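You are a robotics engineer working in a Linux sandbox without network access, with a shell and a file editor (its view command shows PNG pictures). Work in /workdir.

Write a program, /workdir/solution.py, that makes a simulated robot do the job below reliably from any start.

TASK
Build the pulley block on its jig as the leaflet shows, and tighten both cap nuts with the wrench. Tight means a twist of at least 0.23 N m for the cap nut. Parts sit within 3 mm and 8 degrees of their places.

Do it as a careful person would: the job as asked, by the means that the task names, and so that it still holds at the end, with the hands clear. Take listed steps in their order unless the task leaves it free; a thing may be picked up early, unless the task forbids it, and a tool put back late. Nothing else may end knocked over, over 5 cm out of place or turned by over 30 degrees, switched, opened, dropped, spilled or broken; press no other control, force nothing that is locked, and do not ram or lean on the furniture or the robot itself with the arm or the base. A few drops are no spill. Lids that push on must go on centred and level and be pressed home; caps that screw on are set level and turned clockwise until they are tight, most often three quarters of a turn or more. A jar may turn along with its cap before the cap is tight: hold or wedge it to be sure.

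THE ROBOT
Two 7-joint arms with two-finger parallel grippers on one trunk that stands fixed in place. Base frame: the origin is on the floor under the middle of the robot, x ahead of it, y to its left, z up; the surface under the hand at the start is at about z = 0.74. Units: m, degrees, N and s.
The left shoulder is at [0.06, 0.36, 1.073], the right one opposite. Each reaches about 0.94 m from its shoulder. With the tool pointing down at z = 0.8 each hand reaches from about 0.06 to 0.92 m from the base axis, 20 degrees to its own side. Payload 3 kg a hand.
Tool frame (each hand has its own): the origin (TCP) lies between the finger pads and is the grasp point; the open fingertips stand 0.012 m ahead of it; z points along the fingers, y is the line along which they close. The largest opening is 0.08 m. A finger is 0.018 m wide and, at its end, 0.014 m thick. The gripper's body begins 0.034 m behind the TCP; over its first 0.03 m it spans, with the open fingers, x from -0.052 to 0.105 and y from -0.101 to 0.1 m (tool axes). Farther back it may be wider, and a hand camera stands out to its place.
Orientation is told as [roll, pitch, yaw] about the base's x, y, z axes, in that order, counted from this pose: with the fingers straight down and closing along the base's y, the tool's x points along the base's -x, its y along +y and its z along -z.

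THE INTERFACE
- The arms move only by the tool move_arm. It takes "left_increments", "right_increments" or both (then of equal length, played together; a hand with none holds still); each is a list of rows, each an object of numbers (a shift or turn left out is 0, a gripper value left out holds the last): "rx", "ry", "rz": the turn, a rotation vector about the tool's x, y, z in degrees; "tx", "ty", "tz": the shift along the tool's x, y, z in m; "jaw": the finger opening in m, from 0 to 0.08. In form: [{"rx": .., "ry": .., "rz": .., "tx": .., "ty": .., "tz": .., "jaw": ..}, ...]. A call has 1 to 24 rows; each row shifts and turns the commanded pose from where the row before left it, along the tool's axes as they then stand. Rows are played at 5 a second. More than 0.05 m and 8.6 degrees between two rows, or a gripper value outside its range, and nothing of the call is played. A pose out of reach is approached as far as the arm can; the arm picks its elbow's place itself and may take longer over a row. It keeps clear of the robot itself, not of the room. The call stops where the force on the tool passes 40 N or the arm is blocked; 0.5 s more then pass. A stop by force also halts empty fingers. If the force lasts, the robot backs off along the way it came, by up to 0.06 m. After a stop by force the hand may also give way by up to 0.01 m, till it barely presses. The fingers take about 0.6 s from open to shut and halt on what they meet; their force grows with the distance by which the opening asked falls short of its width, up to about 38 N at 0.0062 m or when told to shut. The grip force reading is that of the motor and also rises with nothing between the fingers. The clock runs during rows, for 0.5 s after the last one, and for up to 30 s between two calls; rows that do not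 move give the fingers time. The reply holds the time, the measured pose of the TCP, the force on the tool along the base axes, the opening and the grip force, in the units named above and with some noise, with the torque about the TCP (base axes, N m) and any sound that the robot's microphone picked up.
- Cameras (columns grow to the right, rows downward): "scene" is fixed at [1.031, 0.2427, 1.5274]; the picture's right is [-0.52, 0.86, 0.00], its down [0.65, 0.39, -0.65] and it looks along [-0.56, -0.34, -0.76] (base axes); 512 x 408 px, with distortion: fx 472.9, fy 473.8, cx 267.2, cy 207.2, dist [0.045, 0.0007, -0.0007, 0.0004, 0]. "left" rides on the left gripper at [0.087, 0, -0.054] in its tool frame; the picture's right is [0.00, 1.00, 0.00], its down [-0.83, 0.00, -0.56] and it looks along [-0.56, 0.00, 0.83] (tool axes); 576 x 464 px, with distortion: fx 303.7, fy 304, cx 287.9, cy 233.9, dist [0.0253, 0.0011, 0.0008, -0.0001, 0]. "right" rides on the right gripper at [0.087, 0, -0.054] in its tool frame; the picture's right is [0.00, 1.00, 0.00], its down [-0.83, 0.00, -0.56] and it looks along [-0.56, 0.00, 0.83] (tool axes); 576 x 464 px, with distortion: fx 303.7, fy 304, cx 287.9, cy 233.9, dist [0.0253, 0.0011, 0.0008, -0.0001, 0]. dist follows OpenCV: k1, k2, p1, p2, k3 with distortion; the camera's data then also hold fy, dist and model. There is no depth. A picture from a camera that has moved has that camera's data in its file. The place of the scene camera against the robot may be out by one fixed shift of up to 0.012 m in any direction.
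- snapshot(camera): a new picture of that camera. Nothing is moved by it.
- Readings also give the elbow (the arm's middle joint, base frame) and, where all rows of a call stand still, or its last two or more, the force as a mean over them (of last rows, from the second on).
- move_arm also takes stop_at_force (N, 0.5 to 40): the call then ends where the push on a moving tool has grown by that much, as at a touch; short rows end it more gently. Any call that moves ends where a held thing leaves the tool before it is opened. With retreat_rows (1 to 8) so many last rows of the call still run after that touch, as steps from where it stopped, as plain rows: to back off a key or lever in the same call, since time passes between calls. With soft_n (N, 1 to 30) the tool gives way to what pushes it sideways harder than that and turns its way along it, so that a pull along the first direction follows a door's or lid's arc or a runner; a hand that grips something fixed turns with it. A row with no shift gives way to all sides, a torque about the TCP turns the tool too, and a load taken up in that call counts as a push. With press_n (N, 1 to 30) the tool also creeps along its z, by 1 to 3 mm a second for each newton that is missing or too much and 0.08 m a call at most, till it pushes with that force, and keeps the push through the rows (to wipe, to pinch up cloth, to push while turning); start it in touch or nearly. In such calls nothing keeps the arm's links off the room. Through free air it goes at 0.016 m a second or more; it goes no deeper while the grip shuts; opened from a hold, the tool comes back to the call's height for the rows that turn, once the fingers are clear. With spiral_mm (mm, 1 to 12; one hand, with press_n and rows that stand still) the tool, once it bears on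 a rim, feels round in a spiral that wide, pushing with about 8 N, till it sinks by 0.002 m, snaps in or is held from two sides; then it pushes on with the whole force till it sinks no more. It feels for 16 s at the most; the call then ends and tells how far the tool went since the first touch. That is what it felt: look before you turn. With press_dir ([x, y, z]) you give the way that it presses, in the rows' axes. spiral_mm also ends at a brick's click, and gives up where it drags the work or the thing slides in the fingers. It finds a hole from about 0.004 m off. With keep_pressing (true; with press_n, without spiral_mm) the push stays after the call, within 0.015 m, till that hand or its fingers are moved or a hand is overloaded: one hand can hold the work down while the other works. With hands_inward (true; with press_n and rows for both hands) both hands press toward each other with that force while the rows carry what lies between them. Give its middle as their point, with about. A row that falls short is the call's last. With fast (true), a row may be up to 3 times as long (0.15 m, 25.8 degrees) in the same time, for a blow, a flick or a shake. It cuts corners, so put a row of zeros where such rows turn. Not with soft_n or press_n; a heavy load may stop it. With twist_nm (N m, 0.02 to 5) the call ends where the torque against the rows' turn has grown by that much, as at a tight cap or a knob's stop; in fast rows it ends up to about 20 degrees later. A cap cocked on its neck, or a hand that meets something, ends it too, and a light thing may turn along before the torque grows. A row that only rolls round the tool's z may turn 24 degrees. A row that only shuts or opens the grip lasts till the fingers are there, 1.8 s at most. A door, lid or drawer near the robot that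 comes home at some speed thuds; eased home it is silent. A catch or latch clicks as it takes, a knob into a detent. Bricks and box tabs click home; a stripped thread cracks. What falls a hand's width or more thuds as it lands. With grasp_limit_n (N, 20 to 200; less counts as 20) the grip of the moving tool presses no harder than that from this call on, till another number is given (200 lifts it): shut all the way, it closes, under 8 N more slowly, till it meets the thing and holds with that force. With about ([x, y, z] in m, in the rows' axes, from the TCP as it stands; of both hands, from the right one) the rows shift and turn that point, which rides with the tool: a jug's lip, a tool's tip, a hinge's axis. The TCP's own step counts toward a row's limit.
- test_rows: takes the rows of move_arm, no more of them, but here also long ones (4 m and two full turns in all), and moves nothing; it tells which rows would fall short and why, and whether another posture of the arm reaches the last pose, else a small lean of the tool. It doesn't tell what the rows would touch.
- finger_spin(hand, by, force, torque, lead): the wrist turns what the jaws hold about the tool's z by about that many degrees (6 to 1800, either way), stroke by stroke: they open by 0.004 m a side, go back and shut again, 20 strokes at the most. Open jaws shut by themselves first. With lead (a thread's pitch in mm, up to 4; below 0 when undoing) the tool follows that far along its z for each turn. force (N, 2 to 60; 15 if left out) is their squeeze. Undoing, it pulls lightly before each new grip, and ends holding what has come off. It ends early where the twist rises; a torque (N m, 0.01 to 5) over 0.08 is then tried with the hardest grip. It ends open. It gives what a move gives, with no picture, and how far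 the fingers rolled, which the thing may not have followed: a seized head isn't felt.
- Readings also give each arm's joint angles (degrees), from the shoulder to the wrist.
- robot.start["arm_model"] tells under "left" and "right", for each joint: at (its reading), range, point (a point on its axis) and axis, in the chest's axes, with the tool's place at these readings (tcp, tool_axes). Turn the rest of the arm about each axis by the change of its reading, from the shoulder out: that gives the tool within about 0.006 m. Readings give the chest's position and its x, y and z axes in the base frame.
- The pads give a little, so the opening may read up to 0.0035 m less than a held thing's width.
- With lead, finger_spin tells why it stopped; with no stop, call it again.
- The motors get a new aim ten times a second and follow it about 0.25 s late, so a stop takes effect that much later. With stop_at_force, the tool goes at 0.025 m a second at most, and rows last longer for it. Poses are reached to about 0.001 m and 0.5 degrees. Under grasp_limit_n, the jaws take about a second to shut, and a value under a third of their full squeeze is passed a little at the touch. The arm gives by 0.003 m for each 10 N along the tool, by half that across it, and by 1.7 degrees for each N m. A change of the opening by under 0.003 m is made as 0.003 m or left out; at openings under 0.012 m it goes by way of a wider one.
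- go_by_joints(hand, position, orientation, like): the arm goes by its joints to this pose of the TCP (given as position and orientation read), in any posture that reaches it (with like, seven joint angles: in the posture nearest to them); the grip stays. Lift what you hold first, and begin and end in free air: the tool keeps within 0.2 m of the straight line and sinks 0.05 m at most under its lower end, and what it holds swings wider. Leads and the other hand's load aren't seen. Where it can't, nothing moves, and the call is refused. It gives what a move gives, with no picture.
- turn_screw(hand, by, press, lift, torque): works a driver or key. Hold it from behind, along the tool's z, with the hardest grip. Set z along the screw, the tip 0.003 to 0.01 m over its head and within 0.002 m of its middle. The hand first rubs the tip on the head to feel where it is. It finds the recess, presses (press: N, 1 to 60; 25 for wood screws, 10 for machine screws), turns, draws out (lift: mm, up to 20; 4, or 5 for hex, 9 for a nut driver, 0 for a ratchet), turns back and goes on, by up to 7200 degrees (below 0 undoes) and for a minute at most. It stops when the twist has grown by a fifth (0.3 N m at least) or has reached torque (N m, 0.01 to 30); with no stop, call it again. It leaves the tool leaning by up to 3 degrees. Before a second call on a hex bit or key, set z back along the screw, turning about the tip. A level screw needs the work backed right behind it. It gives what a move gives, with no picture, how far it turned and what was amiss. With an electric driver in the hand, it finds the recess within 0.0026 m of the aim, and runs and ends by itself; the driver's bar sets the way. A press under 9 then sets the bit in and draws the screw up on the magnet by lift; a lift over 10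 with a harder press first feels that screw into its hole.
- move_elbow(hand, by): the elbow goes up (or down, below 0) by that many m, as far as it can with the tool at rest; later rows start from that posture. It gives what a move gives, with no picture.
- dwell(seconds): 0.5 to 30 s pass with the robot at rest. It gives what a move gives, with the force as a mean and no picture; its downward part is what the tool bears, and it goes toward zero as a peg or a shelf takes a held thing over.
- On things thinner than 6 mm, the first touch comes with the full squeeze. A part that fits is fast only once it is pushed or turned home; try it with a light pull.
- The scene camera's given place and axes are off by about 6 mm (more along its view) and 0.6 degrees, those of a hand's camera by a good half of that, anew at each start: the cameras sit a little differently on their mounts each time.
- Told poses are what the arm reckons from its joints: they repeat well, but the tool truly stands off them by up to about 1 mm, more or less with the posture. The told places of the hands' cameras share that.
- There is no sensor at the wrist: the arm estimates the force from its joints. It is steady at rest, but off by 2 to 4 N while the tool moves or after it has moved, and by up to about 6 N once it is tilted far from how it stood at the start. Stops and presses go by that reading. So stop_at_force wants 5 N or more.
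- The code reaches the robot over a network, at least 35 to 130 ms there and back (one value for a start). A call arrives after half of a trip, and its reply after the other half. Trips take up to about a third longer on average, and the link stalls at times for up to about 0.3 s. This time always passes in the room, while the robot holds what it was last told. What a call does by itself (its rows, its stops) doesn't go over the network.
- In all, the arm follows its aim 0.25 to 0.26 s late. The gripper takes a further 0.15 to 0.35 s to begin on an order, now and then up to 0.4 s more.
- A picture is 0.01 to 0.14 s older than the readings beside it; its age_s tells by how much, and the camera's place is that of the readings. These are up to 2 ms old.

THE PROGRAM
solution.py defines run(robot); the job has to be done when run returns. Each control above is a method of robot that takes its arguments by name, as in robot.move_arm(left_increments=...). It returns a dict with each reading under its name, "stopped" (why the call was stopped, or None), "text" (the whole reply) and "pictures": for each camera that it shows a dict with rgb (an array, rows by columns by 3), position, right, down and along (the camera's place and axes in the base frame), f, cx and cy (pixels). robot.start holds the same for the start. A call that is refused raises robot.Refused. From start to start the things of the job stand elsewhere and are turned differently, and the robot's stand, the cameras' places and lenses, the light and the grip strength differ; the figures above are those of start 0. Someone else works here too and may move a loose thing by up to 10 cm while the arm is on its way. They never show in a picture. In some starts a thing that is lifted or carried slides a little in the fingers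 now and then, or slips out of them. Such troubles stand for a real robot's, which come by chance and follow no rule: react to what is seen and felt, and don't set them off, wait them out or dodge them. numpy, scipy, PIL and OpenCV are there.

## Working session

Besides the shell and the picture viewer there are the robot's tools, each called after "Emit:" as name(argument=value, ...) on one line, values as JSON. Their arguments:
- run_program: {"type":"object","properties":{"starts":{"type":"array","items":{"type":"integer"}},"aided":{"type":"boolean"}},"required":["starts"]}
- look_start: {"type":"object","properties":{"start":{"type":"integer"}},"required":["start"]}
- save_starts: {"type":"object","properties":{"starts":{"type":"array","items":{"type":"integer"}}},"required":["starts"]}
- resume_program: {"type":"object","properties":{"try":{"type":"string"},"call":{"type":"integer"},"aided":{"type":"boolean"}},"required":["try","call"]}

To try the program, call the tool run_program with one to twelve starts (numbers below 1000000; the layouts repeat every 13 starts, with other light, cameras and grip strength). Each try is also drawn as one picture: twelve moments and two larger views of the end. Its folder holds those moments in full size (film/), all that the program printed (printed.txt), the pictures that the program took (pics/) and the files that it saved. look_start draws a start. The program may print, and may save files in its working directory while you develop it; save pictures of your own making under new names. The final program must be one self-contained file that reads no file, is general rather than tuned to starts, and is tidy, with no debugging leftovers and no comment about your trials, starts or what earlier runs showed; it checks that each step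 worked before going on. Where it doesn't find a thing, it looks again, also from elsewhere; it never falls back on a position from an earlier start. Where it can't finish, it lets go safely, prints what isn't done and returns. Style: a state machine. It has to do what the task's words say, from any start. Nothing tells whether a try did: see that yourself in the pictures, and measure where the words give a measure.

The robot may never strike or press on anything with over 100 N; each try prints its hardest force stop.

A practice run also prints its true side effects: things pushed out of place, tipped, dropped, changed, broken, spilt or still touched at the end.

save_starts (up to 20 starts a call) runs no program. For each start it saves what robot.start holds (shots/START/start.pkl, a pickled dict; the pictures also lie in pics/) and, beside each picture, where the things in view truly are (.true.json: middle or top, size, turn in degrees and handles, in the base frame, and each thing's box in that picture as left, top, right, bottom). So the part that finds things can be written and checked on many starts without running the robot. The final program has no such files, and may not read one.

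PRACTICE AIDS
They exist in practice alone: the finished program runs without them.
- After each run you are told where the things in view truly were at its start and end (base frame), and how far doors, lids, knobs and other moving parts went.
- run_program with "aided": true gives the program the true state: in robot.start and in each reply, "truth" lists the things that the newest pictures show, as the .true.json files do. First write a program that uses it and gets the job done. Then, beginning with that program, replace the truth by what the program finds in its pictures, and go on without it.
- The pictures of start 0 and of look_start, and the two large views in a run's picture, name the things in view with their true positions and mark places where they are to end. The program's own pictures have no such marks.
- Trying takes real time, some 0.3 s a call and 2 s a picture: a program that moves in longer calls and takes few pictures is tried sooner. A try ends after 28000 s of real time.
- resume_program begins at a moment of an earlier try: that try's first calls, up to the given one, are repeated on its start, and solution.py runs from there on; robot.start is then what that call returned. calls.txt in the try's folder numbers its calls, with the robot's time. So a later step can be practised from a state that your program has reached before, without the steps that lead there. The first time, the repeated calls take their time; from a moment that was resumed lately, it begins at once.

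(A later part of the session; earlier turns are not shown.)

```bash
cd /workdir; cat src/e_arm.py
```

```text
# ---------------------------------------------------------------------------
# The arms
# ---------------------------------------------------------------------------

CAMERA_MOUNT = pose_of(np.array([[0, -0.82708, -0.56208], [1, 0, 0], [0, -0.56208, 0.82708]]),
                       (0.0875, 0, -0.054))
WIDE_OPEN = 0.08
TOUCH_N = 6.5
CRUISE = 55 * MM        # the least height at which anything is moved across the table
ROWS_PER_CALL = 24
LINK_RADIUS = 0.07
AROUND_LINK = unit(np.array([way for way in itertools.product((-1, 0, 1), (-1, 0, 1), (-1, 0))
                             if any(way)], np.float32)) * LINK_RADIUS
ASIDE = 22              # degrees of the third joint, for holding the elbow to one side
SWIVELS = -10, 10, -52, 52      # degrees off its top: where the elbow can be kept, and where it may stray


class Hindered(Exception):
    """A move ended early: the hand met something, or lost what it held."""


class FellShort(Hindered):
    """A move ended early because the arm does not reach so far."""


def told_camera(picture):
    axes = np.column_stack([picture["right"], picture["down"], picture["along"]])
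    return pose_of(Rotation.from_matrix(axes).as_matrix(), picture["position"])


def lean_and_yaw(tools):
    """Splits the turn of tool poses into a yaw and a lean (a level rotation vector) after it."""
    ahead = tools[:, :3, 2]
    lean = unit(np.cross(-UP, ahead)) * np.degrees(np.arccos(np.clip(-ahead[:, 2:], -1, 1)))
    back = Rotation.from_rotvec(-lean, degrees=True).apply(-tools[:, :3, 0])
    return lean, np.degrees(np.arctan2(back[:, 1], back[:, 0]))


def paced(poses, pace=0.035):
    """Poses, one a row, that follow a path, speeding up and slowing down softly."""
    steps = np.array([step_between(*pair) for pair in zip(poses, poses[1:])])
    efforts = np.maximum(np.linalg.norm(steps[:, :3], axis=1) / pace,
                         np.linalg.norm(steps[:, 3:], axis=1) / 8) + 1e-9
    ends = np.cumsum(efforts)
    for count in itertools.count(1):
        speeds = np.minimum(np.minimum(np.arange(count) + 1, count - np.arange(count)) / 4, 1)
        if speeds.sum() >= ends[-1]:
            break
    marks = np.cumsum(speeds) / speeds.sum() * ends[-1]
    index = np.minimum(np.searchsorted(ends, marks), len(steps) - 1)
    shares = 1 - (ends[index] - marks) / efforts[index]
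    return [nudged(poses[k], steps[k] * share) for k, share in zip(index, shares)]


class Chain:
    """An arm's joints, for telling which poses it reaches with its elbow up."""

    def __init__(self, model, chest):
        self.at, self.range = np.array(model["at"]), np.array(model["range"])
        self.points = apply(chest, model["point"])
        self.axes = unit(np.array(model["axis"]) @ chest[:3, :3].T)
        self.tool = chest @ pose_of(np.array(model["tool_axes"]).T, model["tcp"])
        self.mirror = np.sign(self.axes[0, 2])

    def forward(self, angles):
        """The tool's poses, and a point and the axis of every joint."""
        poses, points, axes = np.tile(EYE, (len(angles), 1, 1)), [], []
        for point, axis, change in zip(self.points, self.axes, (angles - self.at).T):
            points.append(poses[:, :3, :3] @ point + poses[:, :3, 3])
            axes.append(poses[:, :3, :3] @ axis)
            joint = steps_as_poses(np.c_[np.zeros((len(angles), 3)), np.outer(change, axis)])
            joint[:, :3, 3] = point - joint[:, :3, :3] @ point
            poses = poses @ joint
        return poses @ self.tool, np.stack(points, 1), np.stack(axes, 1)

    def balls(self, angles):
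        """The middles of balls that fill the upper arm, the elbow, the forearm and the wrist."""
        tools, points, axes = self.forward(angles)
        shoulder, _, upper, elbow, _, wrist, flange = points.transpose(1, 0, 2)
        forearm = axes[:, 4] * np.sign(np.sum(axes[:, 4] * (wrist - elbow), 1, keepdims=True))
        bulge = self.mirror * unit(np.cross(flange - wrist, tools[:, :3, 2]))
        return np.stack([upper + share * (shoulder - upper) for share in (0.1, 0.35)]
                        + [elbow + side * axes[:, 3] for side in (-0.055, 0, 0.055)]
                        + [wrist - back * forearm + side * bulge for back, side in
                           ((0.31, 0), (0.23, 0), (0.16, 0.03), (0.08, 0.07), (0, 0.07), (0, 0))], 1)

    def overlaps(self, angles, relief):
        """How deep the links would be in what stands on the table, for each of the SWIVELS."""
        balls = self.balls(angles)
        axis = unit(balls[:, -1:] - self.points[0])
        aside = np.cross(axis, balls - self.points[0])
        aside[:, -3:] = 0
        swung = np.float32([balls + np.sin(swivel) * aside + (1 - np.cos(swivel)) * np.cross(axis, aside)
                            for swivel in np.radians(SWIVELS)])
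        return relief.under(swung[..., None, :] + AROUND_LINK, roomy=True).max((2, 3))

    def bearing(self, tools):
        way = tools[:, :2, 3] - self.points[0, :2]
        return np.degrees(np.arctan2(way[:, 1], way[:, 0]))

    def stretch(self, places):
        return np.linalg.norm(places - self.points[0, :2], axis=-1)

    def wrist_roll(self, tools):
        """About where the last joint stands at these poses."""
        middle = self.range[6].mean()
        return middle + wrap(self.mirror * (self.bearing(tools) - lean_and_yaw(tools)[1]) - middle)

    def solve(self, tools, third=0.0):
        """For each pose: how awkward it is (inf out of reach), and the joints' angles.

        The third joint's angle is given: with 0 the elbow is at its top.
        """
        angles = np.tile([0.0, 25, third, 110, 0, 45, 0], (len(tools), 1))
        angles[:, 0], angles[:, 6] = self.mirror * self.bearing(tools), self.wrist_roll(tools)
        guess, free = angles[:, 6].copy(), [0, 1, 3, 4, 5, 6]
        for _ in range(12):
            poses, points, axes = self.forward(angles)
            turns = Rotation.from_matrix(tools[:, :3, :3] @ poses[:, :3, :3].transpose(0, 2, 1))
            miss = np.c_[tools[:, :3, 3] - poses[:, :3, 3], 0.2 * turns.as_rotvec()]
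            slopes = np.dstack([np.cross(axes, poses[:, None, :3, 3] - points), 0.2 * axes])[:, free]
            step = np.linalg.solve(slopes @ slopes.transpose(0, 2, 1) + 2e-4 * np.eye(6),
                                   slopes @ miss[..., None])[..., 0]
            angles[:, free] += np.degrees(step / np.maximum(1, 2 * abs(step).max(1))[:, None])
            angles[:, 3] = np.maximum(angles[:, 3], self.range[3, 0])
        room = np.minimum(angles - self.range[:, 0], self.range[:, 1] - angles).min(1)
        room = np.minimum(room, np.minimum(guess - self.range[6, 0], self.range[6, 1] - guess))
        bend = angles[:, 5] * np.exp(1j * np.radians(angles[:, 4]))     # of the wrist: down, and sideways
        cost = (np.maximum(35 - room, 0) / 20) ** 2 + 2 * ramp(bend.real + abs(bend.imag) / 3, 20, -10)
        cost[(room < 10) | (np.linalg.norm(miss, axis=1) > MM)] = np.inf
        return cost, angles


class Arm:
    """One arm with its hand and camera."""

    def __init__(self, robot, side, readings):
        self.robot, self.side, self.readings = robot, side, readings
        chest = pose_of(np.array(readings["chest axes"]).T, readings["chest position"])
        self.chain = Chain(readings["arm_model"][side], chest)
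        self.home = shift(0.27, 0.5 if side == "left" else -0.5, 1.15) @ DOWN
        self.mount = CAMERA_MOUNT
        self.jig = None     # the jig's pose as this arm reckons it
        self.wood = None    # the hue of the table in its camera

    def read(self, name):
        return self.readings[f"{self.side}_{name}"]

    @property
    def tool(self):
        axes = Rotation.from_euler("xyz", self.read("orientation"), degrees=True).as_matrix()
        return pose_of(axes, self.read("position")) @ DOWN

    @property
    def opening(self):
        return self.read("width")

    def call(self, control, **arguments):
        """Uses a control of the robot and returns why it stopped, if it did."""
        self.readings.update(getattr(self.robot, control)(**arguments))
        return self.readings["stopped"]

    def play(self, rows, **options):
        """Plays rows of any number, up to one that is out of reach. False if they were stopped."""
        for first in range(0, len(rows), ROWS_PER_CALL):
            options[f"{self.side}_increments"] = rows[first:first + ROWS_PER_CALL]
            if self.call("move_arm", **options) or "out of reach" in self.readings["text"]:
                break
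        return not self.readings["stopped"]

    def follow(self, poses, jaw=None, jaw_row=0, **options):
        """Takes the tool through these poses, one a row. False if it was stopped on the way."""
        steps = [step_between(first, second) for first, second in zip([self.tool, *poses], poses)]
        rows = [dict(zip(("tx", "ty", "tz", "rx", "ry", "rz"), map(float, step))) for step in steps]
        if jaw is not None:
            rows[jaw_row]["jaw"] = float(min(jaw, WIDE_OPEN))
        return self.play(rows + [{}, {}], **options)

    def sweep(self, poses, jaw=None, jaw_row=0, within=(12 * MM, 5)):
        """Like follow(), for a move through free air that has to arrive."""
        if not self.follow(poses, jaw, jaw_row):
            raise Hindered(self.readings["stopped"])
        if not is_near(self.tool, poses[-1], *within):
            raise FellShort("the hand fell short of its goal")

    def slide(self, goal, pace=8 * MM, **options):
        """A short, straight move. False if it was stopped on the way."""
        step = step_between(self.tool, goal)
        count = int(max(np.linalg.norm(step[:3]) / pace, np.linalg.norm(step[3:]) / 3)) + 1
        return self.follow([nudged(self.tool, step * k / count) for k in range(1, count + 1)],
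                           **options)

    def rise(self, by, **options):
        return self.slide(shift(z=by) @ self.tool, **options)

    def feel(self, height, pace=2.5 * MM):
        """Lowers the tool to a height, or until it touches. Returns how far above that it ended."""
        self.rise(height - self.tool[2, 3], pace=pace, stop_at_force=TOUCH_N)
        return self.tool[2, 3] - height

    def settle(self, goal):
        """Goes to a pose near by, and makes up for the friction in the joints."""
        for tolerance in (0.3, 0.3, 0.4, 0.5, 0.7, 1.0, 1.5):
            if is_near(self.tool, goal, tolerance * MM, tolerance + 0.1):
                return
            if not self.slide(goal):
                break
        raise Hindered("the hand does not come to rest at its goal")

    def route(self, goal, upright_midway=False):
        """Closely spaced poses on the direct way to the goal, within the wrist's range."""
        ends = np.array([self.tool, goal])
        leans, yaws = lean_and_yaw(ends)
        rolls = np.array([self.read("joint angles")[6], self.chain.wrist_roll(ends)[1]])
        likely = self.chain.bearing(ends) - self.chain.mirror * rolls
        yaws = likely + wrap(yaws - likely)
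        midway = leans.mean(0) * (not upright_midway)
        count = int(max(apart(*ends) / (8 * MM), abs(yaws[1] - yaws[0]) / 3,
                        np.linalg.norm(leans - midway, axis=1).max() / 1.5)) + 2
        turns = np.zeros((count, 6))
        turns[:, 5] = np.linspace(*yaws, count)
        shares = np.maximum(np.linspace([1, -1], [-1, 1], count), 0)
        moves = np.c_[np.linspace(*ends[:, :3, 3], count), midway + shares @ (leans - midway)]
        return steps_as_poses(moves) @ steps_as_poses(turns) @ DOWN

    def raised(self, route, relief, points):
        """The route, raised till these points of the hand and the arm's links are clear."""
        step_up = shift(z=1) - EYE
        needed = np.maximum(relief.lift(route, points, roomy=True) + 8 * MM,
                            TABLE + CRUISE - apply(route, points)[..., 2].min(1))
        angles = self.chain.solve(route + np.multiply.outer(needed.clip(0), step_up))[1]
        needed += np.clip(2.5 * self.chain.overlaps(angles, relief).max(0), 0, 0.15)
        count = np.arange(len(route))
        ahead = np.maximum(abs(count - count[:, None]) - 2, 0) * 6 * MM
        return route + np.multiply.outer((needed - ahead).max(1).clip(0), step_up)

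    def clear_route(self, goal, relief, points):
        """A raised route. The tool comes upright on it if that keeps the wrist from whirling round."""
        routes = [self.raised(self.route(goal, upright), relief, points) for upright in (False, True)]
        (_, direct), (costs, upright) = map(self.chain.solve, routes)
        whirls = [abs(np.diff(angles[:, 4])).max() for angles in (direct, upright)]
        return routes[1] if np.isfinite(costs).all() and whirls[1] + 10 < whirls[0] else routes[0]

    def travel(self, goal, relief, load=np.zeros((0, 3)), jaw=None):
        """Goes up, across and down to the goal, keeping the hand and its load over everything."""
        points = np.vstack([hand_points(self.opening, self.opening if jaw is None else jaw), load])
        poses = self.clear_route(goal, relief, points)
        rising, across, sinking = map(paced, ([self.tool, poses[0]], poses, [poses[-1], goal]))
        if self.chain.overlaps(self.chain.solve(goal[None])[1], relief).max() < 0:
            self.sweep(rising + across + sinking, jaw, len(rising))
            self.raise_elbow()
        else:
            self.sweep(rising + across, jaw, len(rising), within=(0.04, 12))
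            clearest = min((0, -ASIDE, ASIDE), key=lambda third: self.cramp(goal, relief, third))
            self.swing_elbow(clearest, goal[2, 3] + 0.08)
            self.sweep(paced([self.tool, goal]))

    def cramp(self, goal, relief, third):
        """How little room the arm has on its way down to the goal, with its third joint at this angle."""
        costs, angles = self.chain.solve(np.array([self.tool, goal]), third)
        return self.chain.overlaps(angles[1:], relief).clip(-0.04).sum() + 0.01 * min(costs.max(), 50)

    def raise_elbow(self):
        """Brings the elbow back up where it has strayed to one side."""
        cost, angles = self.chain.solve(self.tool[None])
        sag = self.chain.forward(angles)[1][0, 3, 2] - self.read("elbow")[2]
        if np.isfinite(cost[0]) and sag > 0.03:
            self.call("move_elbow", hand=self.side, by=float(sag))

    def swing_elbow(self, third, height):
        """Brings the third joint to this angle, with the tool at least so high."""
        angles = self.read("joint angles")
        if abs(wrap(angles[2] - third, 180)) > 10:
            self.rise(max(height - self.tool[2, 3], 0), pace=0.02)
            usual = self.chain.solve(self.tool[None], third)[1][0]
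            turned_over = np.r_[wrap(usual[:3] * [1, -1, 1] + [180, 0, 180]), usual[3:]]
            like = min(usual, turned_over, key=lambda posture: abs(posture - angles).sum())
            self.call("go_by_joints", hand=self.side, position=self.read("position"),
                      orientation=self.read("orientation"), like=like.tolist())

    def set_jaw(self, opening):
        self.play([{"jaw": float(min(opening, WIDE_OPEN))}, {}, {}, {}])

    def look(self):
        picture = self.robot.snapshot(camera=self.side)["pictures"][self.side]
        axes = told_camera(picture)[:3, :3] @ CAMERA_MOUNT[:3, :3].T
        tool = pose_of(Rotation.from_matrix(axes).as_matrix(), self.read("position"))
        return View(picture, tool @ self.mount, tool, self.opening, self.wood)
```

```bash
cd /workdir; cat src/f_bench.py src/g_plan.py
```

```text
# ---------------------------------------------------------------------------
# What stands where
# ---------------------------------------------------------------------------

class Relief:
    """The heights of everything on the table, except what only begins above a given height."""

    def __init__(self, ground, bodies, up_to=np.inf):
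        ground = ground.repeat(round(MOSAIC_CELL / MM), 0).repeat(round(MOSAIC_CELL / MM), 1)
        heights = np.zeros_like(ground)
        solids = [apply(pose, corners) for shape, pose in bodies for corners in shape.corners]
        solids = [points for points in solids if points[:, 2].min() < up_to]
        for points in sorted(solids, key=lambda points: points[:, 2].max()):
            outline = cv2.convexHull(np.rint((points[:, :2] - AREA[0]) / MM).astype(np.int32))
            cv2.fillConvexPoly(heights, outline, float(points[:, 2].max() - TABLE))
        heights = np.maximum(heights, ground)
        self.tight, self.roomy = (
            TABLE + cv2.dilate(heights + (heights > 0) * np.float32(over), round_kernel(across))
            for over, across in ((1 * MM, 3), (6 * MM, 15)))

    def is_free(self):
        """A map, in the cells of a mosaic, of where nothing stands."""
        return self.tight[::2, ::2] < TABLE + MM

    def under(self, points, roomy=False):
        """How far each point lies under the top of what stands there."""
        return value_at(self.roomy if roomy else self.tight, points, MM) - points[..., 2]

    def lift(self, tools, points, roomy=False):
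        """How far each pose has to be raised so that all these points of the hand are clear."""
        return np.concatenate([
            self.under(apply(some, np.float32(points)), roomy).max(1)
            for some in np.array_split(np.float32(tools), len(tools) // 200 + 1)]).astype(float)


class Bench:
    """What is known of the table: the jig, the parts, and the heights of all else."""

    def __init__(self, jig, leaflet):
        self.jig, self.leaflet = jig, leaflet
        self.ground = np.maximum(leaflet_heights(leaflet, 50 * MM), board_heights(jig))
        self.fixed = np.full_like(self.ground, np.inf)      # the heights that every survey showed
        self.top = self.rails = self.bare = np.zeros(self.ground.shape, bool)
        self.loose, self.mounted = [], []

    def move_jig(self, jig):
        for part in self.mounted:
            part.pose = jig @ inverse(self.jig) @ part.pose
        self.jig = jig

    def remove(self, part):
        self.loose = [other for other in self.loose if other is not part]
        self.mounted = [other for other in self.mounted if other is not part]

    def with_mounted(self, parts):
        """The bench as it will be once these parts are on the jig."""
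        later = copy.copy(self)
        later.mounted = self.mounted + parts
        return later

    def assembly(self, without=None):
        return [(JIG, self.jig), (BOLTS, self.jig),
                *(part.body for part in self.mounted if part is not without)]

    def bodies(self, without=None):
        return self.assembly(without) + [part.body for part in self.loose if part is not without]

    def relief(self, without=None):
        return Relief(self.ground, self.bodies(without))

    def update(self, views, kinds, allowed):
        """Maps the table anew from these views, looking for one more part of each kind listed."""
        mosaic = Mosaic(views, self.bodies())
        leaflet = find_leaflet(mosaic, self.jig)
        self.leaflet = self.leaflet if leaflet is None else leaflet
        self.top = find_table(mosaic, self.jig)
        in_front = in_frame(self.leaflet, mosaic.GRID)[1] < 0
        was_bare = depth_in(self.fixed == 0) > 6 * MM
        self.loose += find_parts(mosaic, kinds, self.top & (in_front | was_bare) & allowed)
        slope, fringe = (leaflet_heights(self.leaflet, margin * MM, mosaic) * ~was_bare for margin in (2, 6))
        unseen = sum(weight for _, weight in mosaic.layout(0.0)) == 0
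        strange = strange_heights(mosaic, self.top & (fringe == 0), unseen & ~was_bare & (slope == 0)
                                  & (in_frame(self.jig, mosaic.GRID)[1] > 0.1))
        self.ground = np.max([slope, strange, board_heights(self.jig)], axis=0)
        self.fixed = np.minimum(self.fixed, self.ground)
        self.rails = mosaic.map("light wood", RAIL_HEIGHT)
        self.top &= ~unseen
        hiding_rails = Relief(0 * slope, [part.body for part in self.loose if part.kind.rises])
        self.bare = self.top & (cv2.blur(self.rails, (3, 3)) < 0.3) & hiding_rails.is_free()

    def update_around(self, part, views):
        """Corrects the heights around a part from views of it."""
        distance = np.linalg.norm(Mosaic.GRID - part.middle[:2], axis=-1)
        allowed = self.top & (in_frame(self.leaflet, Mosaic.GRID)[1] < -6 * MM)
        heights = strange_heights(Mosaic(views, self.bodies()), allowed & (distance < 0.1))
        heights = np.where(self.ground > 0, np.minimum(self.ground, heights), heights)
        self.ground = np.where(allowed & (distance < 0.06), heights, self.ground)

    def find_fallen(self, views, part, scatter):
        """A part that lies anyhow, about so far from where it was known to be. Or None."""
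        known = self.bodies(without=part)
        return find_fallen(views, part.kind, part.middle, scatter, known, Relief(self.fixed, known))

    def find_again(self, views, part):
        """A part as close views show it, near where it was known to be. Or None."""
        near = np.linalg.norm(Mosaic.GRID - part.middle[:2], axis=-1) < 0.045
        mosaic = Mosaic(views, self.bodies(without=part))
        resting = next(iter(sightings(mosaic, part.kind, near, 1, part.kind.share)), None)
        askew = self.find_fallen(views, part, 5 * MM) if part.fallen else None
        if resting and askew and np.linalg.norm(resting.middle - askew.middle) < 3 * MM:
            return resting
        return askew or resting

    def free_poses(self, kind, arms):
        """Some of the poses in which a part can lie on bare wood, mostly on handy spots."""
        room = depth_in(self.bare & self.relief().is_free())
        spots = Mosaic.GRID[::10, ::10][room[::10, ::10] > 0.025]
        stretch = np.max([arm.chain.stretch(spots) for arm in arms], axis=0)
        costs = (np.linalg.norm(spots - self.jig[:2, 3], axis=1) + 2 * np.maximum(stretch - 0.72, 0)
                 - 5 * np.minimum(value_at(room, spots), 0.06))
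        lying = np.concatenate([turn(z=yaw) @ kind.centred_rests for yaw in ALL_ROUND])
        outlines = apply(lying, kind.shape.hull[::5])[..., :2]
        fits = np.ravel([value_at(room, outlines + spot).min(1) > 0.016 for spot in spots])
        poses = np.array([shift(*spot, TABLE) @ lying for spot in spots]).reshape(-1, 4, 4)
        order = np.argsort(costs.repeat(len(lying)) + CHANCE.uniform(0, 0.3, len(poses)))
        return poses[order[fits[order] > 0][:500]]


# ---------------------------------------------------------------------------
# Planning: where to look from, how to take a part, and how to set it down
# ---------------------------------------------------------------------------

PITCHES = np.arange(-45, 46, 7.5)
ROLLS = 0, -6, 6, -11, 11, -15, 15, -18, 18, -22, 22
NEW_GRIP = 6            # the cost of laying a part down to take it anew


@dataclass(eq=False)
class Target:
    """Where a part is to go."""
    poses: np.ndarray           # any of these will do
    leeway: float               # how far above its pose the part may be let go
    firm: bool = False          # whether it takes a firm grip
    swing: float = 0            # how far the part is to be swung there, clockwise, if there is room
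    load: np.ndarray = None     # the points of the part that have to stay clear of things


@dataclass(eq=False)
class Pick:
    arm: Arm
    tool: np.ndarray
    grip: Grip
    firm: bool
    cost: float


@dataclass(eq=False)
class Placing:
    pose: np.ndarray
    lift: float     # how far above that pose the part has to be let go
    swing: float    # how far it can be swung there
    cost: float


def awkwardness(arm, tools, relief, headroom=0.0):
    """How hard the arm finds each pose: inf if it is out of reach or a link would hit something."""
    cost, angles = arm.chain.solve(tools)
    if headroom:
        cost = np.maximum(cost, arm.chain.solve(shift(z=headroom) @ tools)[0])
    hand = apply(tools, np.array([[0, 0, 0], [0, 0, -0.2]]))[..., None, :2]
    other_arm = np.array([arm.home[:2, 3], arm.chain.points[0, :2]]) * [1, -1]
    crowded = np.linalg.norm(hand - other_arm, axis=-1).min((1, 2)) < 0.29
    overlaps = arm.chain.overlaps(angles, relief)
    cost[crowded | (overlaps[:2].min(0) > 0)] = np.inf
    return cost + np.clip(overlaps.max(0) / 0.02, 0, 3)


def viewpoint(arm, target, distance, relief, yaw, pitch):
    """The pose from which an arm best sees a point, and its cost.

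    The wishes are a distance, a yaw from the arm's bearing, and a pitch that steepens the view.
    """
    options = np.array(list(itertools.product(range(-75, 181, 15), range(-30, 31, 15), (1, 1.3, 1.7))))
    bearing = arm.chain.bearing(shift(*target)[None])[0]
    tools = np.array([turn(z=bearing + arm.chain.mirror * a) @ DOWN @ turn(y=b) for a, b, _ in options])
    aims = apply(CAMERA_MOUNT, np.outer(options[:, 2] * distance, turn(x=5)[:3, 2]))
    tools[:, :3, 3] = target - np.einsum("nij,nj->ni", tools[:, :3, :3], aims)
    cost = awkwardness(arm, tools, relief) + abs(options - [yaw, pitch, 1]) @ [1 / 40, 1 / 20, 4]
    cost[relief.lift(tools, hand_points(WIDE_OPEN), roomy=True) > -12 * MM] = np.inf
    return tools[np.argmin(cost)], cost.min()


def camera_gap(arm, kind, hold):
    """How near a held part comes to the hand's camera, which shows nothing that is too near."""
    return np.linalg.norm(kind.shape.hull - (hold @ arm.mount)[:3, 3], axis=1).min()


def loose_grips(part):
    """Grips from all sides for a small part, which then turns as the fingers shut on it."""
    for yaw in ALL_ROUND if part.kind.reach < SMALL else ():
        frame = inverse(part.pose) @ shift(*part.middle) @ turn(z=yaw)
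        width = np.ptp(apply(inverse(frame), part.kind.shape.hull)[:, 1])
        yield Grip(frame, width, 3.5, False, give=width - 8 * MM)


def picks(arms, part, bench, firm):
    """The ways in which the arms can take a part, the best first."""
    relief, others = bench.relief(), bench.relief(without=part)
    found = []
    for grip in (*part.kind.grips, *loose_grips(part)):
        frame = part.pose @ grip.frame
        slant = abs(90 - tilt_of(frame @ turn(x=90)))
        if slant > 20 or (firm and not grip.firm):
            continue
        leans = np.array(list(itertools.product(ROLLS[:1] if firm or part.kind.period == 0 else ROLLS,
                                                PITCHES)))
        upright = shift(*frame[:3, 3]) @ turn(z=heading(frame[:, 1]) - 90) @ DOWN
        tools = np.array([upright @ turn(x=roll) @ turn(y=pitch) @ shift(z=-BITE)
                          for roll, pitch in leans])
        points = hand_points(grip.opening)
        lifts = relief.lift(tools, points)
        tools[:, 2, 3] += np.clip(lifts + 1.5 * MM, 0, np.maximum(lifts, grip.slack))
        tips = apply(tools, hand_points(grip.opening, grip.width)[len(HAND_BULK):])
        on_rails = value_at(bench.rails, tips) * (tips[..., 2] < TABLE + RAIL_HEIGHT + MM)
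        costs = (grip.cost + slant / 5 + abs(leans) @ [1 / 7, 1 / 20] + 0.05 * on_rails.sum(1)
                 + (others.lift(tools, points, roomy=True) > 2 * MM)
                 + 2 * np.maximum(lifts - grip.slack, 0) / MM)
        found += [(tool, grip, grip.firm and roll == 0, cost) for tool, (roll, _), cost, lift
                  in zip(tools, leans, costs, lifts) if lift < 6 * MM]
    if not found:
        return []
    tools = np.array([entry[0] for entry in found])
    ways = [Pick(arm, tool, grip, is_firm, cost + extra) for arm in arms
            for (tool, grip, is_firm, cost), extra in zip(found, awkwardness(arm, tools, relief, 0.08))
            if np.isfinite(extra) and camera_gap(arm, part.kind, inverse(part.pose) @ tool) > 0.032]
    return sorted(ways, key=lambda way: way.cost)


def placings(arm, hold, grip, target, relief):
    """The ways to set a held part down, the best first. `hold` is the tool's pose in its frame."""
    leans = 180 - tilt_of(target.poses @ hold)
    poses, leans = target.poses[leans < 62], leans[leans < 62]
    if not len(poses):
        return []
    points = hand_points(grip.width, grip.opening)
    if target.load is not None:
        points = np.vstack([points, apply(inverse(hold), target.load)])
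    swings = np.arange(0, target.swing + 1, 6)
    tools = np.concatenate([poses @ turn(z=-swing) @ hold for swing in swings])
    lifts = np.maximum(relief.lift(tools, points), 0)
    tools[:, 2, 3] += lifts
    costs = (awkwardness(arm, tools, relief, 0.07) + (relief.lift(tools, HAND_BULK, roomy=True) > 0)
             + np.where(lifts <= target.leeway, lifts / 0.02, np.inf)).reshape(len(swings), -1)
    free = np.isfinite(costs).cumprod(0)
    costs = leans / 20 + np.where(free, costs, 8).mean(0)
    return [Placing(poses[k], lifts[k], swings[free[:, k].sum() - 1], costs[k])
            for k in np.argsort(costs) if free[:3, k].all()]


def direct_pick(ways, part, targets, relief):
    """Of these ways to take a part, the best after which it can go straight to its first target.

    Its cost then includes setting the part down, there and at its later targets. Or None.
    """
    best = None
    for way in ways:
        if best and way.cost >= best.cost:
            break
        hold, cost = inverse(part.pose) @ way.tool, way.cost
        for target, at_most in zip(targets, (np.inf, NEW_GRIP, NEW_GRIP)):
            if np.isfinite(cost):
                ends = (way.firm or not target.firm) and placings(way.arm, hold, way.grip, target, relief)
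                cost += min(ends[0].cost, at_most) if ends else at_most
        if cost < (best.cost if best else np.inf):
            best = replace(way, cost=cost)
    return best


def stopover(ends, arms, part, targets, bench):
    """Of these ways to lay a part down, the pose from which a new grip best takes it on."""
    relief = bench.relief(without=part)
    best, least = ends[0].pose, np.inf
    for count, end in enumerate(sorted(ends, key=lambda end: end.cost + CHANCE.uniform(0, 4))):
        moved = Part(part.kind, end.pose)
        way = direct_pick(picks(arms, moved, bench, targets[0].firm), moved, targets, relief)
        if way and end.cost + way.cost < least:
            best, least = end.pose, end.cost + way.cost
        if least < 1.5 * len(targets) + count / 6 or count > 60:
            break
    return best


def ways_out(arms, part, bench, cell=5 * MM, cells=60):
    """Level shifts that lead a part toward the open, each with its cost, the best first."""
    bench = copy.copy(bench)
    bench.remove(part)
    shape = part.kind.shape
    points = apply(part.pose, np.vstack([shape.hull[::len(shape.hull) // 100 + 1], shape.filling(100)]))
    places = points + cell * np.moveaxis(np.mgrid[-cells:cells + 1, -cells:cells + 1, :1], 0, -1)
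    walls = Relief(bench.ground, bench.bodies(), up_to=points[:, 2].max() + 3 * MM)
    caught = np.mean((walls.under(places) > 2 * MM) | ~value_at(bench.top, places), -1)
    tolls = cell * (10 + 800 * np.sqrt(caught) + 300 * value_at(bench.rails, places).mean(-1))
    room = value_at(depth_in(bench.top & bench.relief().is_free()), places)
    stretch = np.max([arm.chain.stretch(places[..., :2].mean(2)) for arm in arms], axis=0)
    to_go = 30 * np.mean(ramp(room, 0.05, 0), -1) + 20 * np.maximum(stretch - 0.72, 0)
    for _ in range(cells):
        to_go = np.minimum(to_go, ndimage.minimum_filter(to_go, 3) + tolls)
    headings = np.array([turn(z=yaw)[:3, 0] for yaw in range(0, 360, 10)])
    ways = []
    for length in (6, 9, 13, 18, 24, 32, 42):
        paths = tuple(cells + np.rint(np.linspace(0, length * headings[:, :2], length + 1)).astype(int).T)
        costs, rests = tolls[paths].sum(1) + CHANCE.uniform(0, 1, len(headings)), to_go[paths][:, -1]
        for k in np.argsort(costs + 1.2 * rests)[:2]:
            way = length * cell * headings[k]
            later = picks(arms, Part(part.kind, shift(*way) @ part.pose), bench, False)
            ways.append((way, costs[k] + (0.3 * rests[k] + later[0].cost / 2 if later else 1.5 * rests[k] + 6)))
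    return sorted(ways, key=lambda entry: entry[1])


def stances_on(part, count=12000):
    """Poses of the tool, drawn by chance, in which the shut fingers rest on a part; and where they do."""
    shape = part.kind.shape
    columns = apply(part.pose, shape.filling(40))[:, None] + np.linspace(0.04 * UP, 0, 41)
    inside = shape.distance(apply(inverse(part.pose), columns)) < 0
    spots = CHANCE.choice(columns[range(len(columns)), inside.argmax(1)], count)
    places, leans, tips = np.zeros((3, count, 6))
    places[:, :3], places[:, 5] = spots, CHANCE.uniform(0, 360, count)
    leans[:, 3], leans[:, 4] = CHANCE.choice([0, 0, -15, 15], count), CHANCE.choice(PITCHES, count)
    tips[:, :3] = np.c_[np.sign(leans[:, [4, 3]]), np.ones(count)] * [9, -14, -12] * MM
    return steps_as_poses(places) @ DOWN @ steps_as_poses(leans) @ steps_as_poses(tips), spots


def best_drag(arms, part, bench):
    """How to draw a part along under the shut fingers: the arm, its tool's pose and the shift. Or None.

    Where the hand has no room for the whole way out, it goes as far as it can.
    """
    others, points = bench.relief(without=part), hand_points(0.0)
    tools, spots = stances_on(part)
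    clear = np.flatnonzero(others.lift(tools, points) < 0)[:500]
    if not len(clear):
        return None
    tools, levers = tools[clear], spots[clear] - part.middle
    at_start = [awkwardness(arm, tools, others, 0.05) for arm in arms]
    best, least = None, np.inf
    for way, cost in ways_out(arms, part, bench):
        if cost > least:
            break
        shares = np.cumprod([others.lift(shift(*by) @ tools, points) < 0
                             for by in np.linspace(way / 14, way, 14)], axis=0).mean(0)
        ends = tools + np.multiply.outer(shares, shift(*way) - EYE)
        pinch = np.max([others.lift(poses, HAND_BULK, roomy=True)
                        for poses in np.linspace(tools, ends, 4)], axis=0)
        costs = (cost + 20 * (1 - shares) + (180 - tilt_of(tools)) / 20 + np.maximum(pinch / MM + 8, 0) / 5
                 + (np.linalg.norm(levers, axis=1) - levers @ unit(way) / 2) / 0.015)
        costs[shares * np.linalg.norm(way) < 15 * MM] = np.inf
        for arm, start in zip(arms, at_start):
            total = costs + (start + awkwardness(arm, ends, others, 0.05)) / 2
            if total.min() < least:
                best, least = (arm, tools[total.argmin()], way * shares[total.argmin()]), total.min()
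    return best
```

```bash
cd /workdir; cat src/d_finding.py
```

```text
# ---------------------------------------------------------------------------
# Finding things on the table
# ---------------------------------------------------------------------------

AREA = np.array([[0.1, -0.7], [1.25, 0.6]])     # the corners of the region that is mapped
MOSAIC_CELL = 2 * MM
SMALL = 25 * MM         # a small part extends less than this from its middle


def round_kernel(across):
    return cv2.getStructuringElement(cv2.MORPH_ELLIPSE, (across, across))


def value_at(grid, points, cell=MOSAIC_CELL):
    """What a map holds under these points."""
    cells = ((points[..., :2] - AREA[0].astype(np.float32)) / cell + 0.5).astype(np.int32)
    return grid[np.clip(cells[..., 1], 0, grid.shape[0] - 1),
                np.clip(cells[..., 0], 0, grid.shape[1] - 1)]


def depth_in(mask):
    """A map of how far a mask extends around each of its cells."""
    return cv2.distanceTransform(np.uint8(mask), cv2.DIST_L2, 5) * MOSAIC_CELL


def in_frame(frame, grid):
    """The x and y of a level grid's cells in another frame."""
    x, y = np.moveaxis((grid - frame[:2, 3]) @ frame[:2, :2], -1, 0)
    return x, y


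class Mosaic:
    """Several views laid over each other, as a map of the table."""

    GRID = np.float32(np.dstack(np.meshgrid(*(np.arange(*ends, MOSAIC_CELL) for ends in AREA.T))))

    def __init__(self, views, screens=()):
        self.views, self.screens, self.layouts = views, [], {}
        self.clear = [np.float32(~view.silhouette(view.fingers())) for view in views]
        self.cover(screens)

    def cover(self, bodies):
        """Leaves out what these bodies hide."""
        self.screens += bodies
        for view, clear in zip(self.views, self.clear):
            clear[view.silhouette(bodies)] = 0

    def layout(self, level):
        """For each view, where it shows the cells at this level, and how much it counts."""
        if level not in self.layouts:
            points = np.dstack([self.GRID, np.full_like(self.GRID[..., 0], TABLE + level)])
            self.layouts[level] = []
            for view in self.views:
                seen = apply(inverse(view.camera).astype(np.float32), points)
                pixels = view.pixels(seen).astype(np.float32)
                self.layouts[level].append((pixels, view.inside(pixels) / np.sum(seen ** 2, -1) ** 2))
        return self.layouts[level]

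    def map(self, colour, level, unseen=0.0):
        total, weights = 1e-3 * unseen, 1e-3
        for view, clear, (pixels, weight) in zip(self.views, self.clear, self.layout(level)):
            weight = weight * sample(clear, pixels)
            total, weights = total + weight * sample(view.colours[colour], pixels), weights + weight
        return total / weights

    def bare(self, places, level):
        """For places at a level: whether any view sees past them to the wood."""
        points = np.concatenate([places, np.full_like(places[..., :1], TABLE + level)], -1)
        past = False
        for view, clear in zip(self.views, self.clear):
            pixels = view.project(points)
            wood = cv2.erode(view.colours["wood"] * clear, np.ones((3, 3)))
            past = past | (view.inside(pixels) & (sample(wood, pixels) > 0.7))
        return past

    def matches(self, shape, rest, colour, level, yaws, allowed=1.0, least=0.3, most=6, alone=False):
        """The likeliest poses (and their scores) of a shape of one colour that rests so.

        The shape has to stand out from what is around it; if it is alone, that is wood.
        """
        inner = self.map(colour, level)
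        maps = inner, 1 - self.map("wood", level, unseen=1.0) if alone else inner
        stencils = footprint(shape, rest)
        half = len(stencils[0]) // 2
        best, best_yaw = np.zeros((2, *inner.shape))
        for yaw in yaws:
            turning = cv2.getRotationMatrix2D((half, half), -float(yaw), 1)
            inside, around = (cv2.filter2D(layer, -1, cv2.warpAffine(stencil, turning, stencil.shape))
                              for layer, stencil in zip(maps, stencils))
            score = (inside - around) * allowed
            best_yaw[score > best] = yaw
            best = np.maximum(best, score)
        found = []
        while len(found) < most and best.max() > least:
            cell = np.unravel_index(best.argmax(), best.shape)
            pose = shift(*self.GRID[cell], TABLE) @ turn(z=best_yaw[cell]) @ rest
            found.append((pose, float(best[cell])))
            cv2.circle(best, (int(cell[1]), int(cell[0])), max(int(half * 0.8), 7), 0, -1)
        return found

    def views_of(self, shape, pose, count=3):
        """The nearest views that show most of a shape."""
        points = apply(pose, shape.hull[::len(shape.hull) // 40 + 1])
        merits = []
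        for view, clear in zip(self.views, self.clear):
            pixels = view.project(points)
            shown = np.mean(view.inside(pixels) * sample(clear, pixels))
            merits.append(shown ** 3 / np.linalg.norm(view.camera[:3, 3] - points.mean(0)))
        order = np.argsort(merits)[::-1][:count]
        return [self.views[k] for k in order if merits[k] >= 0.4 * merits[order[0]]]


def footprint(shape, rest):
    """Two stencils: what a resting shape covers, and a band around that."""
    points = apply(rest, shape.hull)
    half = int(np.linalg.norm(points[:, :2], axis=1).max() / MOSAIC_CELL) + 6
    x, y = np.meshgrid(*[np.arange(-half, half + 1) * MOSAIC_CELL] * 2)
    gaps = np.min([shape.distance(apply(inverse(rest), np.dstack([x, y, np.full_like(x, z)])))
                   for z in np.linspace(points[:, 2].min(), points[:, 2].max(), 9)[1:-1]], axis=0)
    return [np.float32(mask / mask.sum()) for mask in (gaps < 0, (gaps > 3 * MM) & (gaps < 9 * MM))]


def level_search(reach, angle):
    return [reach, reach, 0, 0, 0, angle]


def about_middle(shape, pose, yaw):
    """The pose turned about the vertical through the shape's middle."""
    middle = apply(pose, np.mean(shape.bounds, axis=0))
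    return shift(*middle) @ turn(z=yaw) @ shift(*-middle) @ pose


def labels_in_front(views, jig):
    """The jig's pose, or the one half a turn from it: whichever puts the labels where they show."""
    spots = np.array([[side * x, y, 8.5] for side in (-1, 1) for x in range(16, 57, 4)
                      for y in (-41, -38, -35)]) * MM

    def whiteness(pose):
        return sum(sample(view.colours["pale"] * view.smooth[..., 2] ** 2,
                          view.project(apply(pose, spots))).mean() for view in views)

    return max((jig, jig @ turn(z=180)), key=whiteness)


def find_jig(views):
    """The jig's pose, roughly: a yellow plate with a base, labels and studs. Or None."""
    found = []
    for view in views:
        for seed, _ in Mosaic([view]).matches(PLATE, EYE, "yellow", 24 * MM, range(0, 180, 8),
                                              least=0.2, most=3):
            pose, share = locate([view], JIG, seed, level_search(9 * MM, 8), level_search(3 * MM, 3))
            found.append((labels_in_front([view], pose), share))
    pose, share = max(found, key=lambda entry: entry[1], default=(None, 0))
    return pose if share > 0.58 else None


def find_leaflet(mosaic, jig):
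    """The pose of the leaflet, a pale sheet whose foot runs behind the jig. Or None."""
    x, y = in_frame(jig, mosaic.GRID)
    behind = (np.hypot(x, y) < 0.27) & (y > 0.03)
    yaws = heading(jig[:, 0]) + np.arange(-40, 41, 2)
    for seed, _ in mosaic.matches(LEAFLET_FOOT, EYE, "grey", 6 * MM, yaws, behind, 0.15, most=1):
        return locate(mosaic.views, LEAFLET, seed, [0, 8 * MM, 0, 0, 0, 1.5], level_search(4 * MM, 1),
                      seed[:3, :3], mosaic.screens)[0]
    return None


def calibrate(views, jig):
    """Finds how the camera sits on the hand, and the jig, from views of the jig and the fingers.

    Returns the mount, the jig's pose and the share of the edges that were found.
    """
    marks = [finger_marks(view.opening) for view in views]
    shifts = steps_as_poses(grid_of([7 * MM, 7 * MM, 15 * MM, 0, 0, 0], [0.8 * MM] * 2 + [MM] * 4))
    scores = 0
    for view, mark in zip(views, marks):
        view.camera = view.tool @ CAMERA_MOUNT
        scores = scores + scan(view, mark, view.camera @ shifts @ inverse(CAMERA_MOUNT))
    mount = CAMERA_MOUNT @ inverse(shifts[np.argmax(scores)])
    for view in views:
        view.camera = view.tool @ mount
    jig = locate(views[:2], JIG, jig, level_search(40 * MM, 4), level_search(3 * MM, 3))[0]
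    jig = labels_in_front(views, jig)

    def arrange(values):
        cameras = [view.tool @ nudged(mount, values[:6]) for view in views]
        return ([(view, camera, JIG, nudged(jig, values[6:12]), view.fingers())
                 for view, camera in zip(views, cameras)]
                + [(view, camera, mark, view.tool @ shift(*values[12:]), ())
                   for view, camera, mark in zip(views, cameras, marks)])

    values, share = fit(arrange, [2 * MM] * 3 + [0.5] * 3 + level_search(2 * MM, 2) + [0.5 * MM] * 3)
    return nudged(mount, values[:6]), nudged(jig, values[6:12]), share


def find_table(mosaic, jig):
    """A mask of the table top: it ends where the wood ends, in front of the jig and to its sides."""
    x, y = in_frame(jig, mosaic.GRID)
    wood = mosaic.map("wood", 0.0, unseen=-1.0)

    def up_to_edge(along, band):
        counted = band & (wood > -0.01) & (along > 0)
        bins = np.rint(along[counted] / (4 * MM)).astype(int)
        shares = np.r_[np.bincount(bins, wood[counted]) / (np.bincount(bins) + 1e-6), np.zeros(45)]
        ahead = np.lib.stride_tricks.sliding_window_view(shares[30:], 14).max(1)
        return along < (28 + np.argmax(ahead < 0.55)) * 4 * MM

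    front = up_to_edge(-y, abs(x) < 0.3)
    return front & up_to_edge(x, front & (y < 0.05)) & up_to_edge(-x, front & (y < 0.05))


def refine(views, kind, pose, screens, reach, angle):
    """Fits a part that rests near this pose. Returns its pose and the share of its edges found."""
    turns = 0 if kind.period == 0 and tilt_of(pose) < 45 else 1
    pose, share = locate(views, kind.shape, pose, level_search(reach, angle * turns),
                         [3 * MM, 3 * MM, *kind.play, 4 * turns],
                         turn(z=heading(pose[:, 0]))[:3, :3], screens)
    return shift(z=max(TABLE - apply(pose, kind.shape.hull)[:, 2].min(), 0)) @ pose, share


def colouring(views, kind, pose, screens):
    """How much of a part's outline its colour fills, and how much wood is around it, at best."""
    shares = [(0.0, 0.0)]
    for view in views:
        free = ~view.silhouette([*screens, *view.fingers()])
        inner, near, far = (view.silhouette([(kind.shape, pose)], grow) for grow in (0, 3, 7))
        if (inner & free).any() and (far & ~near & free).any():
            shares.append((view.colours[kind.colour][inner & free].mean(),
                           view.colours["wood"][far & ~near & free].mean()))
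    return np.max(shares, axis=0)


def best_fit(views, kind, pose, screens, reach):
    """Like refine(), for a part of which only the outline is known so far."""
    yaws = range(0, 360, 30) if kind is nut else (0, 180) if kind is wrench else (0,)
    starts = [shift(z=rise) @ about_middle(kind.shape, pose, yaw)
              for yaw in yaws for rise in (0, *kind.rises)]
    angle = 15 if kind.reach < SMALL else 5
    return max((refine(views, kind, start, screens, reach, angle) for start in starts),
               key=lambda entry: entry[1])


def sightings(mosaic, kind, allowed, count, least):
    """The parts of a kind that the mosaic shows, the clearest first.

    At least this share of the edges has to show, and more where there isn't wood all around.
    """
    found = []
    for rest in kind.centred_rests:
        yaws = np.arange(0, 360 if kind.period == 360 else 180,
                         min(np.degrees(6 * MM / kind.reach), 30)) if kind.shows_yaw(rest) else [0]
        for seed, score in mosaic.matches(kind.shape, rest, kind.colour, kind.level, yaws, allowed, 0.22,
                                          count + (3 if kind.reach < SMALL else 1), alone=True):
            views = mosaic.views_of(kind.shape, seed)
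            pose, share = best_fit(views, kind, seed, mosaic.screens, 9 * MM)
            fill, wood = colouring(views, kind, pose, mosaic.screens)
            part = Part(kind, pose)
            if share > least + max(0.95 - wood, 0) / 2 and fill > 0.3 and value_at(allowed, part.middle):
                found.append((1.5 * share + score / 2 + wood, part))
    return [part for _, part in sorted(found, key=lambda entry: -entry[0])]


def find_parts(mosaic, kinds, allowed):
    """Looks for one part for each of these kinds, and covers in the mosaic those it finds."""
    parts = []
    for kind in filter(kinds.count, KINDS):
        if kind.reach < SMALL:
            bulky = np.uint8(mosaic.map("wood", 8 * MM, unseen=1.0) < 0.5)
            allowed = allowed & (cv2.dilate(cv2.erode(bulky, np.ones((17, 17))), np.ones((21, 21))) == 0)
        chosen = []
        for part in sightings(mosaic, kind, allowed, kinds.count(kind), kind.far_share):
            if all(np.linalg.norm(part.middle - other.middle) > 0.018 for other in parts + chosen):
                chosen.append(part)
        chosen = chosen[:kinds.count(kind)]
        mosaic.cover([part.body for part in chosen])
        parts += chosen
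    return parts


def strange_heights(mosaic, allowed, unknown=False):
    """A map of the heights of what the mosaic shows and has not covered.

    What the views cannot see over, and ground that is unknown, is taken to slope up like a leaflet.
    """
    strange = allowed & (mosaic.map("wood", 0.0, unseen=1.0) < 0.4) & ~mosaic.bare(mosaic.GRID, 0.0)
    strange = cv2.morphologyEx(np.uint8(strange), cv2.MORPH_OPEN, round_kernel(5)) > 0
    heights = np.zeros(strange.shape, np.float32)
    for level in np.arange(6, 61, 6) * MM:
        heights[strange] = level
        strange[strange] = ~mosaic.bare(mosaic.GRID[strange], level)
    return np.maximum(cv2.dilate(heights, round_kernel(3)),
                      np.minimum(LEAFLET_SLOPE * depth_in(strange | unknown), LEAFLET_TOP))


def leaflet_heights(leaflet, margin, mosaic=None):
    """A map of the leaflet's slope. It goes on to both sides, except where the table is bare."""
    x, y = in_frame(leaflet, Mosaic.GRID)
    heights = (y > -margin) * np.minimum(6 * MM + LEAFLET_SLOPE * (y + margin), LEAFLET_TOP)
    if mosaic is not None:
        columns = np.arange(-0.7, 0.7, MOSAIC_CELL)
        strip = np.dstack(np.meshgrid(columns, np.arange(0, 0.05, MOSAIC_CELL)))
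        bare = mosaic.bare(strip @ leaflet[:2, :2].T + leaflet[:2, 3], 0.0).mean(0) > 0.8
        heights *= np.interp(x, columns, ~ndimage.binary_erosion(bare, iterations=2)) > 0
    return heights.astype(np.float32)


def board_heights(jig):
    """A map of the room to leave for the board at the back of the bench, which the leaflet hides."""
    x, y = in_frame(jig, Mosaic.GRID)
    return np.float32((y > 0.31) & (x < 0.08)) * BOARD_TOP


def find_in_hand(view, kind, hold, screens=()):
    """The tool's pose in the frame of the part it holds, and the share of edges found.

    One picture hardly tells how far off a small part is, so it counts as unmoved unless it shows
    in another place.
    """
    shape, expected, axes = kind.shape, view.tool @ inverse(hold), view.tool[:3, :3]
    search, spread = (([0] * 6, [0.1 * MM, 0.3 * MM, 0.3 * MM, 0.5, 0.5, 1]) if kind.reach < SMALL
                      else ([0, MM, 0, 0, 0, 1.5], [1.5 * MM, 0.3 * MM, MM, 1.5, 1.5, 1]))
    pose, share = locate([view], shape, expected, search, spread, axes, screens, liking=0.05)
    slipped, better = locate([view], shape, expected, [12 * MM, 0, 12 * MM, 0, 18, 0],
                             [2 * MM, 0.3 * MM, 2 * MM, 3, 3, 3], axes, screens, liking=0.05)
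    moved = view.project(apply(slipped, shape.hull)) - view.project(apply(pose, shape.hull))
    fills = [colouring([view], kind, guess, ())[0] for guess in (pose, slipped)]
    if better > share + 0.06 and np.linalg.norm(moved, axis=1).mean() > 2.5 and fills[1] > fills[0] - 0.1:
        pose, share = slipped, better
    return inverse(pose) @ view.tool, share


def find_pivoted(view, kind, hold, screens):
    """Like find_in_hand(), for the wrench on a nut: there it can only pivot between the pads."""
    expected = view.tool @ inverse(hold)
    pads = apply(expected, [apply(hold, BITE * UP)[0], 0, 0])
    pose, share = locate([view], kind.shape, expected, [0, 0, 0, 0, 10, 2],
                         [0.5 * MM, 0.3 * MM, 0.1 * MM, 1, 2, 1], view.tool[:3, :3], screens, 0.05, pads)
    return inverse(pose) @ view.tool, share


def find_on_stud(views, kind, seat, screens):
    """A part that sits on its stud at or above its seat: its pose, and the share of edges found."""
    half = max(TABLE + STUD_TOP - seat[2, 3], 0) / 2
    turns = {0: 0, 60: 30, 180: 0, 360: 12}[kind.period]
    return locate(views, kind.shape, shift(z=half) @ seat, [0, 0, half + 2 * MM, 0, 0, turns],
                  [0.7 * MM, 0.7 * MM, 2 * MM, 1.5, 1.5, 3 * bool(kind.period)], screens=screens)


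def find_through_ring(view, pose, wrench_pose):
    """The pose of a nut that sits on its stud at any yaw, from a look through the wrench's ring."""
    return locate([view], NUT, pose, [MM, MM, 0, 0, 0, 30], [MM, MM, 0.2 * MM, 0, 0, 3],
                  screens=[(WRENCH, wrench_pose)], liking=0.1)[0]


# ---------------------------------------------------------------------------
# Finding a part that has fallen, and may lie anyhow
# ---------------------------------------------------------------------------

# The rounds of the search: blur (pixels), poses that are kept, variants of each, their scatter (mm)
ROUNDS = ((5, 3000, 8, 6), (5, 1500, 12, 5), (4, 700, 20, 4), (3, 300, 30, 3), (3, 150, 50, 3),
          (2, 80, 60, 2), (2, 40, 100, 1.5), (1, 20, 100, 1), (1, 1, 1, 0))


def new_edges(view, known):
    """For each pixel the doubled direction of its edge, except where a known body has an edge."""
    xx, xy, yy = np.moveaxis(view.contrast, -1, 0)
    field = np.dstack([yy - xx, -2 * xy])
    field /= np.linalg.norm(field, axis=-1, keepdims=True) + (4 * view.grain) ** 2
    field[view.silhouette(view.fingers())] = 0
    for body in known:
        _, pixels, normals = visible_edges(view, *body, [other for other in known if other is not body])
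        along = normals[:, ::-1] * [3, -3]
        strokes = np.rint(np.stack([pixels - along, pixels + along], 1)).astype(np.int32)
        cv2.polylines(field, strokes, False, (0, 0), 3)
    return field


class Likeness:
    """Tells for many poses at once how much the views look as if a part lay there."""

    SIDES = unit(CHANCE.normal(size=(300, 3)))

    def __init__(self, views, kind, known, relief):
        self.views, self.kind, self.relief = views, kind, relief
        self.fields = [new_edges(view, known) for view in views]
        self.outlines = np.float32([self.outline(kind.centre + 0.2 * side) for side in self.SIDES])
        self.inner = np.float32(kind.shape.filling(24))

    def outline(self, eye, count=48):
        """Edge points that show from there, and for each a second one along its edge."""
        points, ways = self.kind.shape.edges(eye)
        shown = np.flatnonzero(~hidden(points, eye, [(self.kind.shape, EYE)]))
        shown = shown[np.arange(count) * len(shown) // count]
        return points[shown], points[shown] + ways[shown] * MM

    def rate(self, poses, blur):
        edges = colour = 0
        for view, field in zip(self.views, self.fields):
            seen = np.float32(inverse(view.camera) @ poses)
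            inner = apply(seen, self.inner)
            sides = np.argmin(np.einsum("nji,nj->ni", seen[:, :3, :3], inner.mean(1)) @ self.SIDES.T, 1)
            first, second = (view.pixels(apply(seen, self.outlines[sides, k])) for k in (0, 1))
            x, y = np.moveaxis(unit(second - first), -1, 0)
            a, b = np.moveaxis(sample(cv2.GaussianBlur(field, (0, 0), blur), first), -1, 0)
            edges += np.mean((a * (x * x - y * y) + 2 * b * x * y) * view.inside(first), 1)
            pixels = view.pixels(inner)
            colour += np.mean(sample(view.colours[self.kind.colour], pixels) * view.inside(pixels), 1)
        depths = self.relief.under(apply(np.float32(poses), self.inner))
        lies_on_top = np.mean(ramp(depths, 4 * MM, MM), 1) * ramp(depths.max(1), -14 * MM, -6 * MM)
        return edges * colour * lies_on_top / len(self.views) ** 2


def find_fallen(views, kind, place, scatter, known, relief):
    """A part that lies anyhow on top of the relief, about so far from a place. Or None."""
    count = 60000
    moves, yaws = np.zeros((2, count, 6))
    moves[:, :2] = CHANCE.normal(place[:2], scatter, (count, 2))
    moves[:, 3:5] = CHANCE.normal(0, CHANCE.choice([0, 10, 30], (count, 1)), (count, 2))
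    yaws[:, 5] = CHANCE.uniform(0, 360, count)
    poses = steps_as_poses(moves) @ steps_as_poses(yaws) @ CHANCE.choice(kind.centred_rests, count)
    poses[:, 2, 3] += relief.lift(poses, CHANCE.choice(kind.shape.hull, 60))
    likeness, middle = Likeness(views, kind, known, relief), shift(*kind.centre)
    for blur, kept, variants, stray in ROUNDS:
        scores = np.concatenate([likeness.rate(some, blur)
                                 for some in np.array_split(poses, len(poses) // 5000 + 1)])
        best = np.arange(0, len(poses), len(poses) // count) + scores.reshape(count, -1).argmax(1)
        poses, count = poses[best[np.argsort(-scores[best])[:kept]]].repeat(variants, 0), kept
        sizes = np.outer(np.arange(len(poses)) % variants / variants * stray * MM,
                         np.repeat([1, np.degrees(1 / kind.reach)], 3))
        poses = poses @ middle @ steps_as_poses(CHANCE.normal(0, sizes)) @ inverse(middle)
    pose, share = locate(views, kind.shape, poses[0], [0] * 6, [2 * MM] * 3 + [5] * 3, screens=known)
    return Part(kind, pose, fallen=True) if share > 0.44 and scores.max() > 0.18 else None
```

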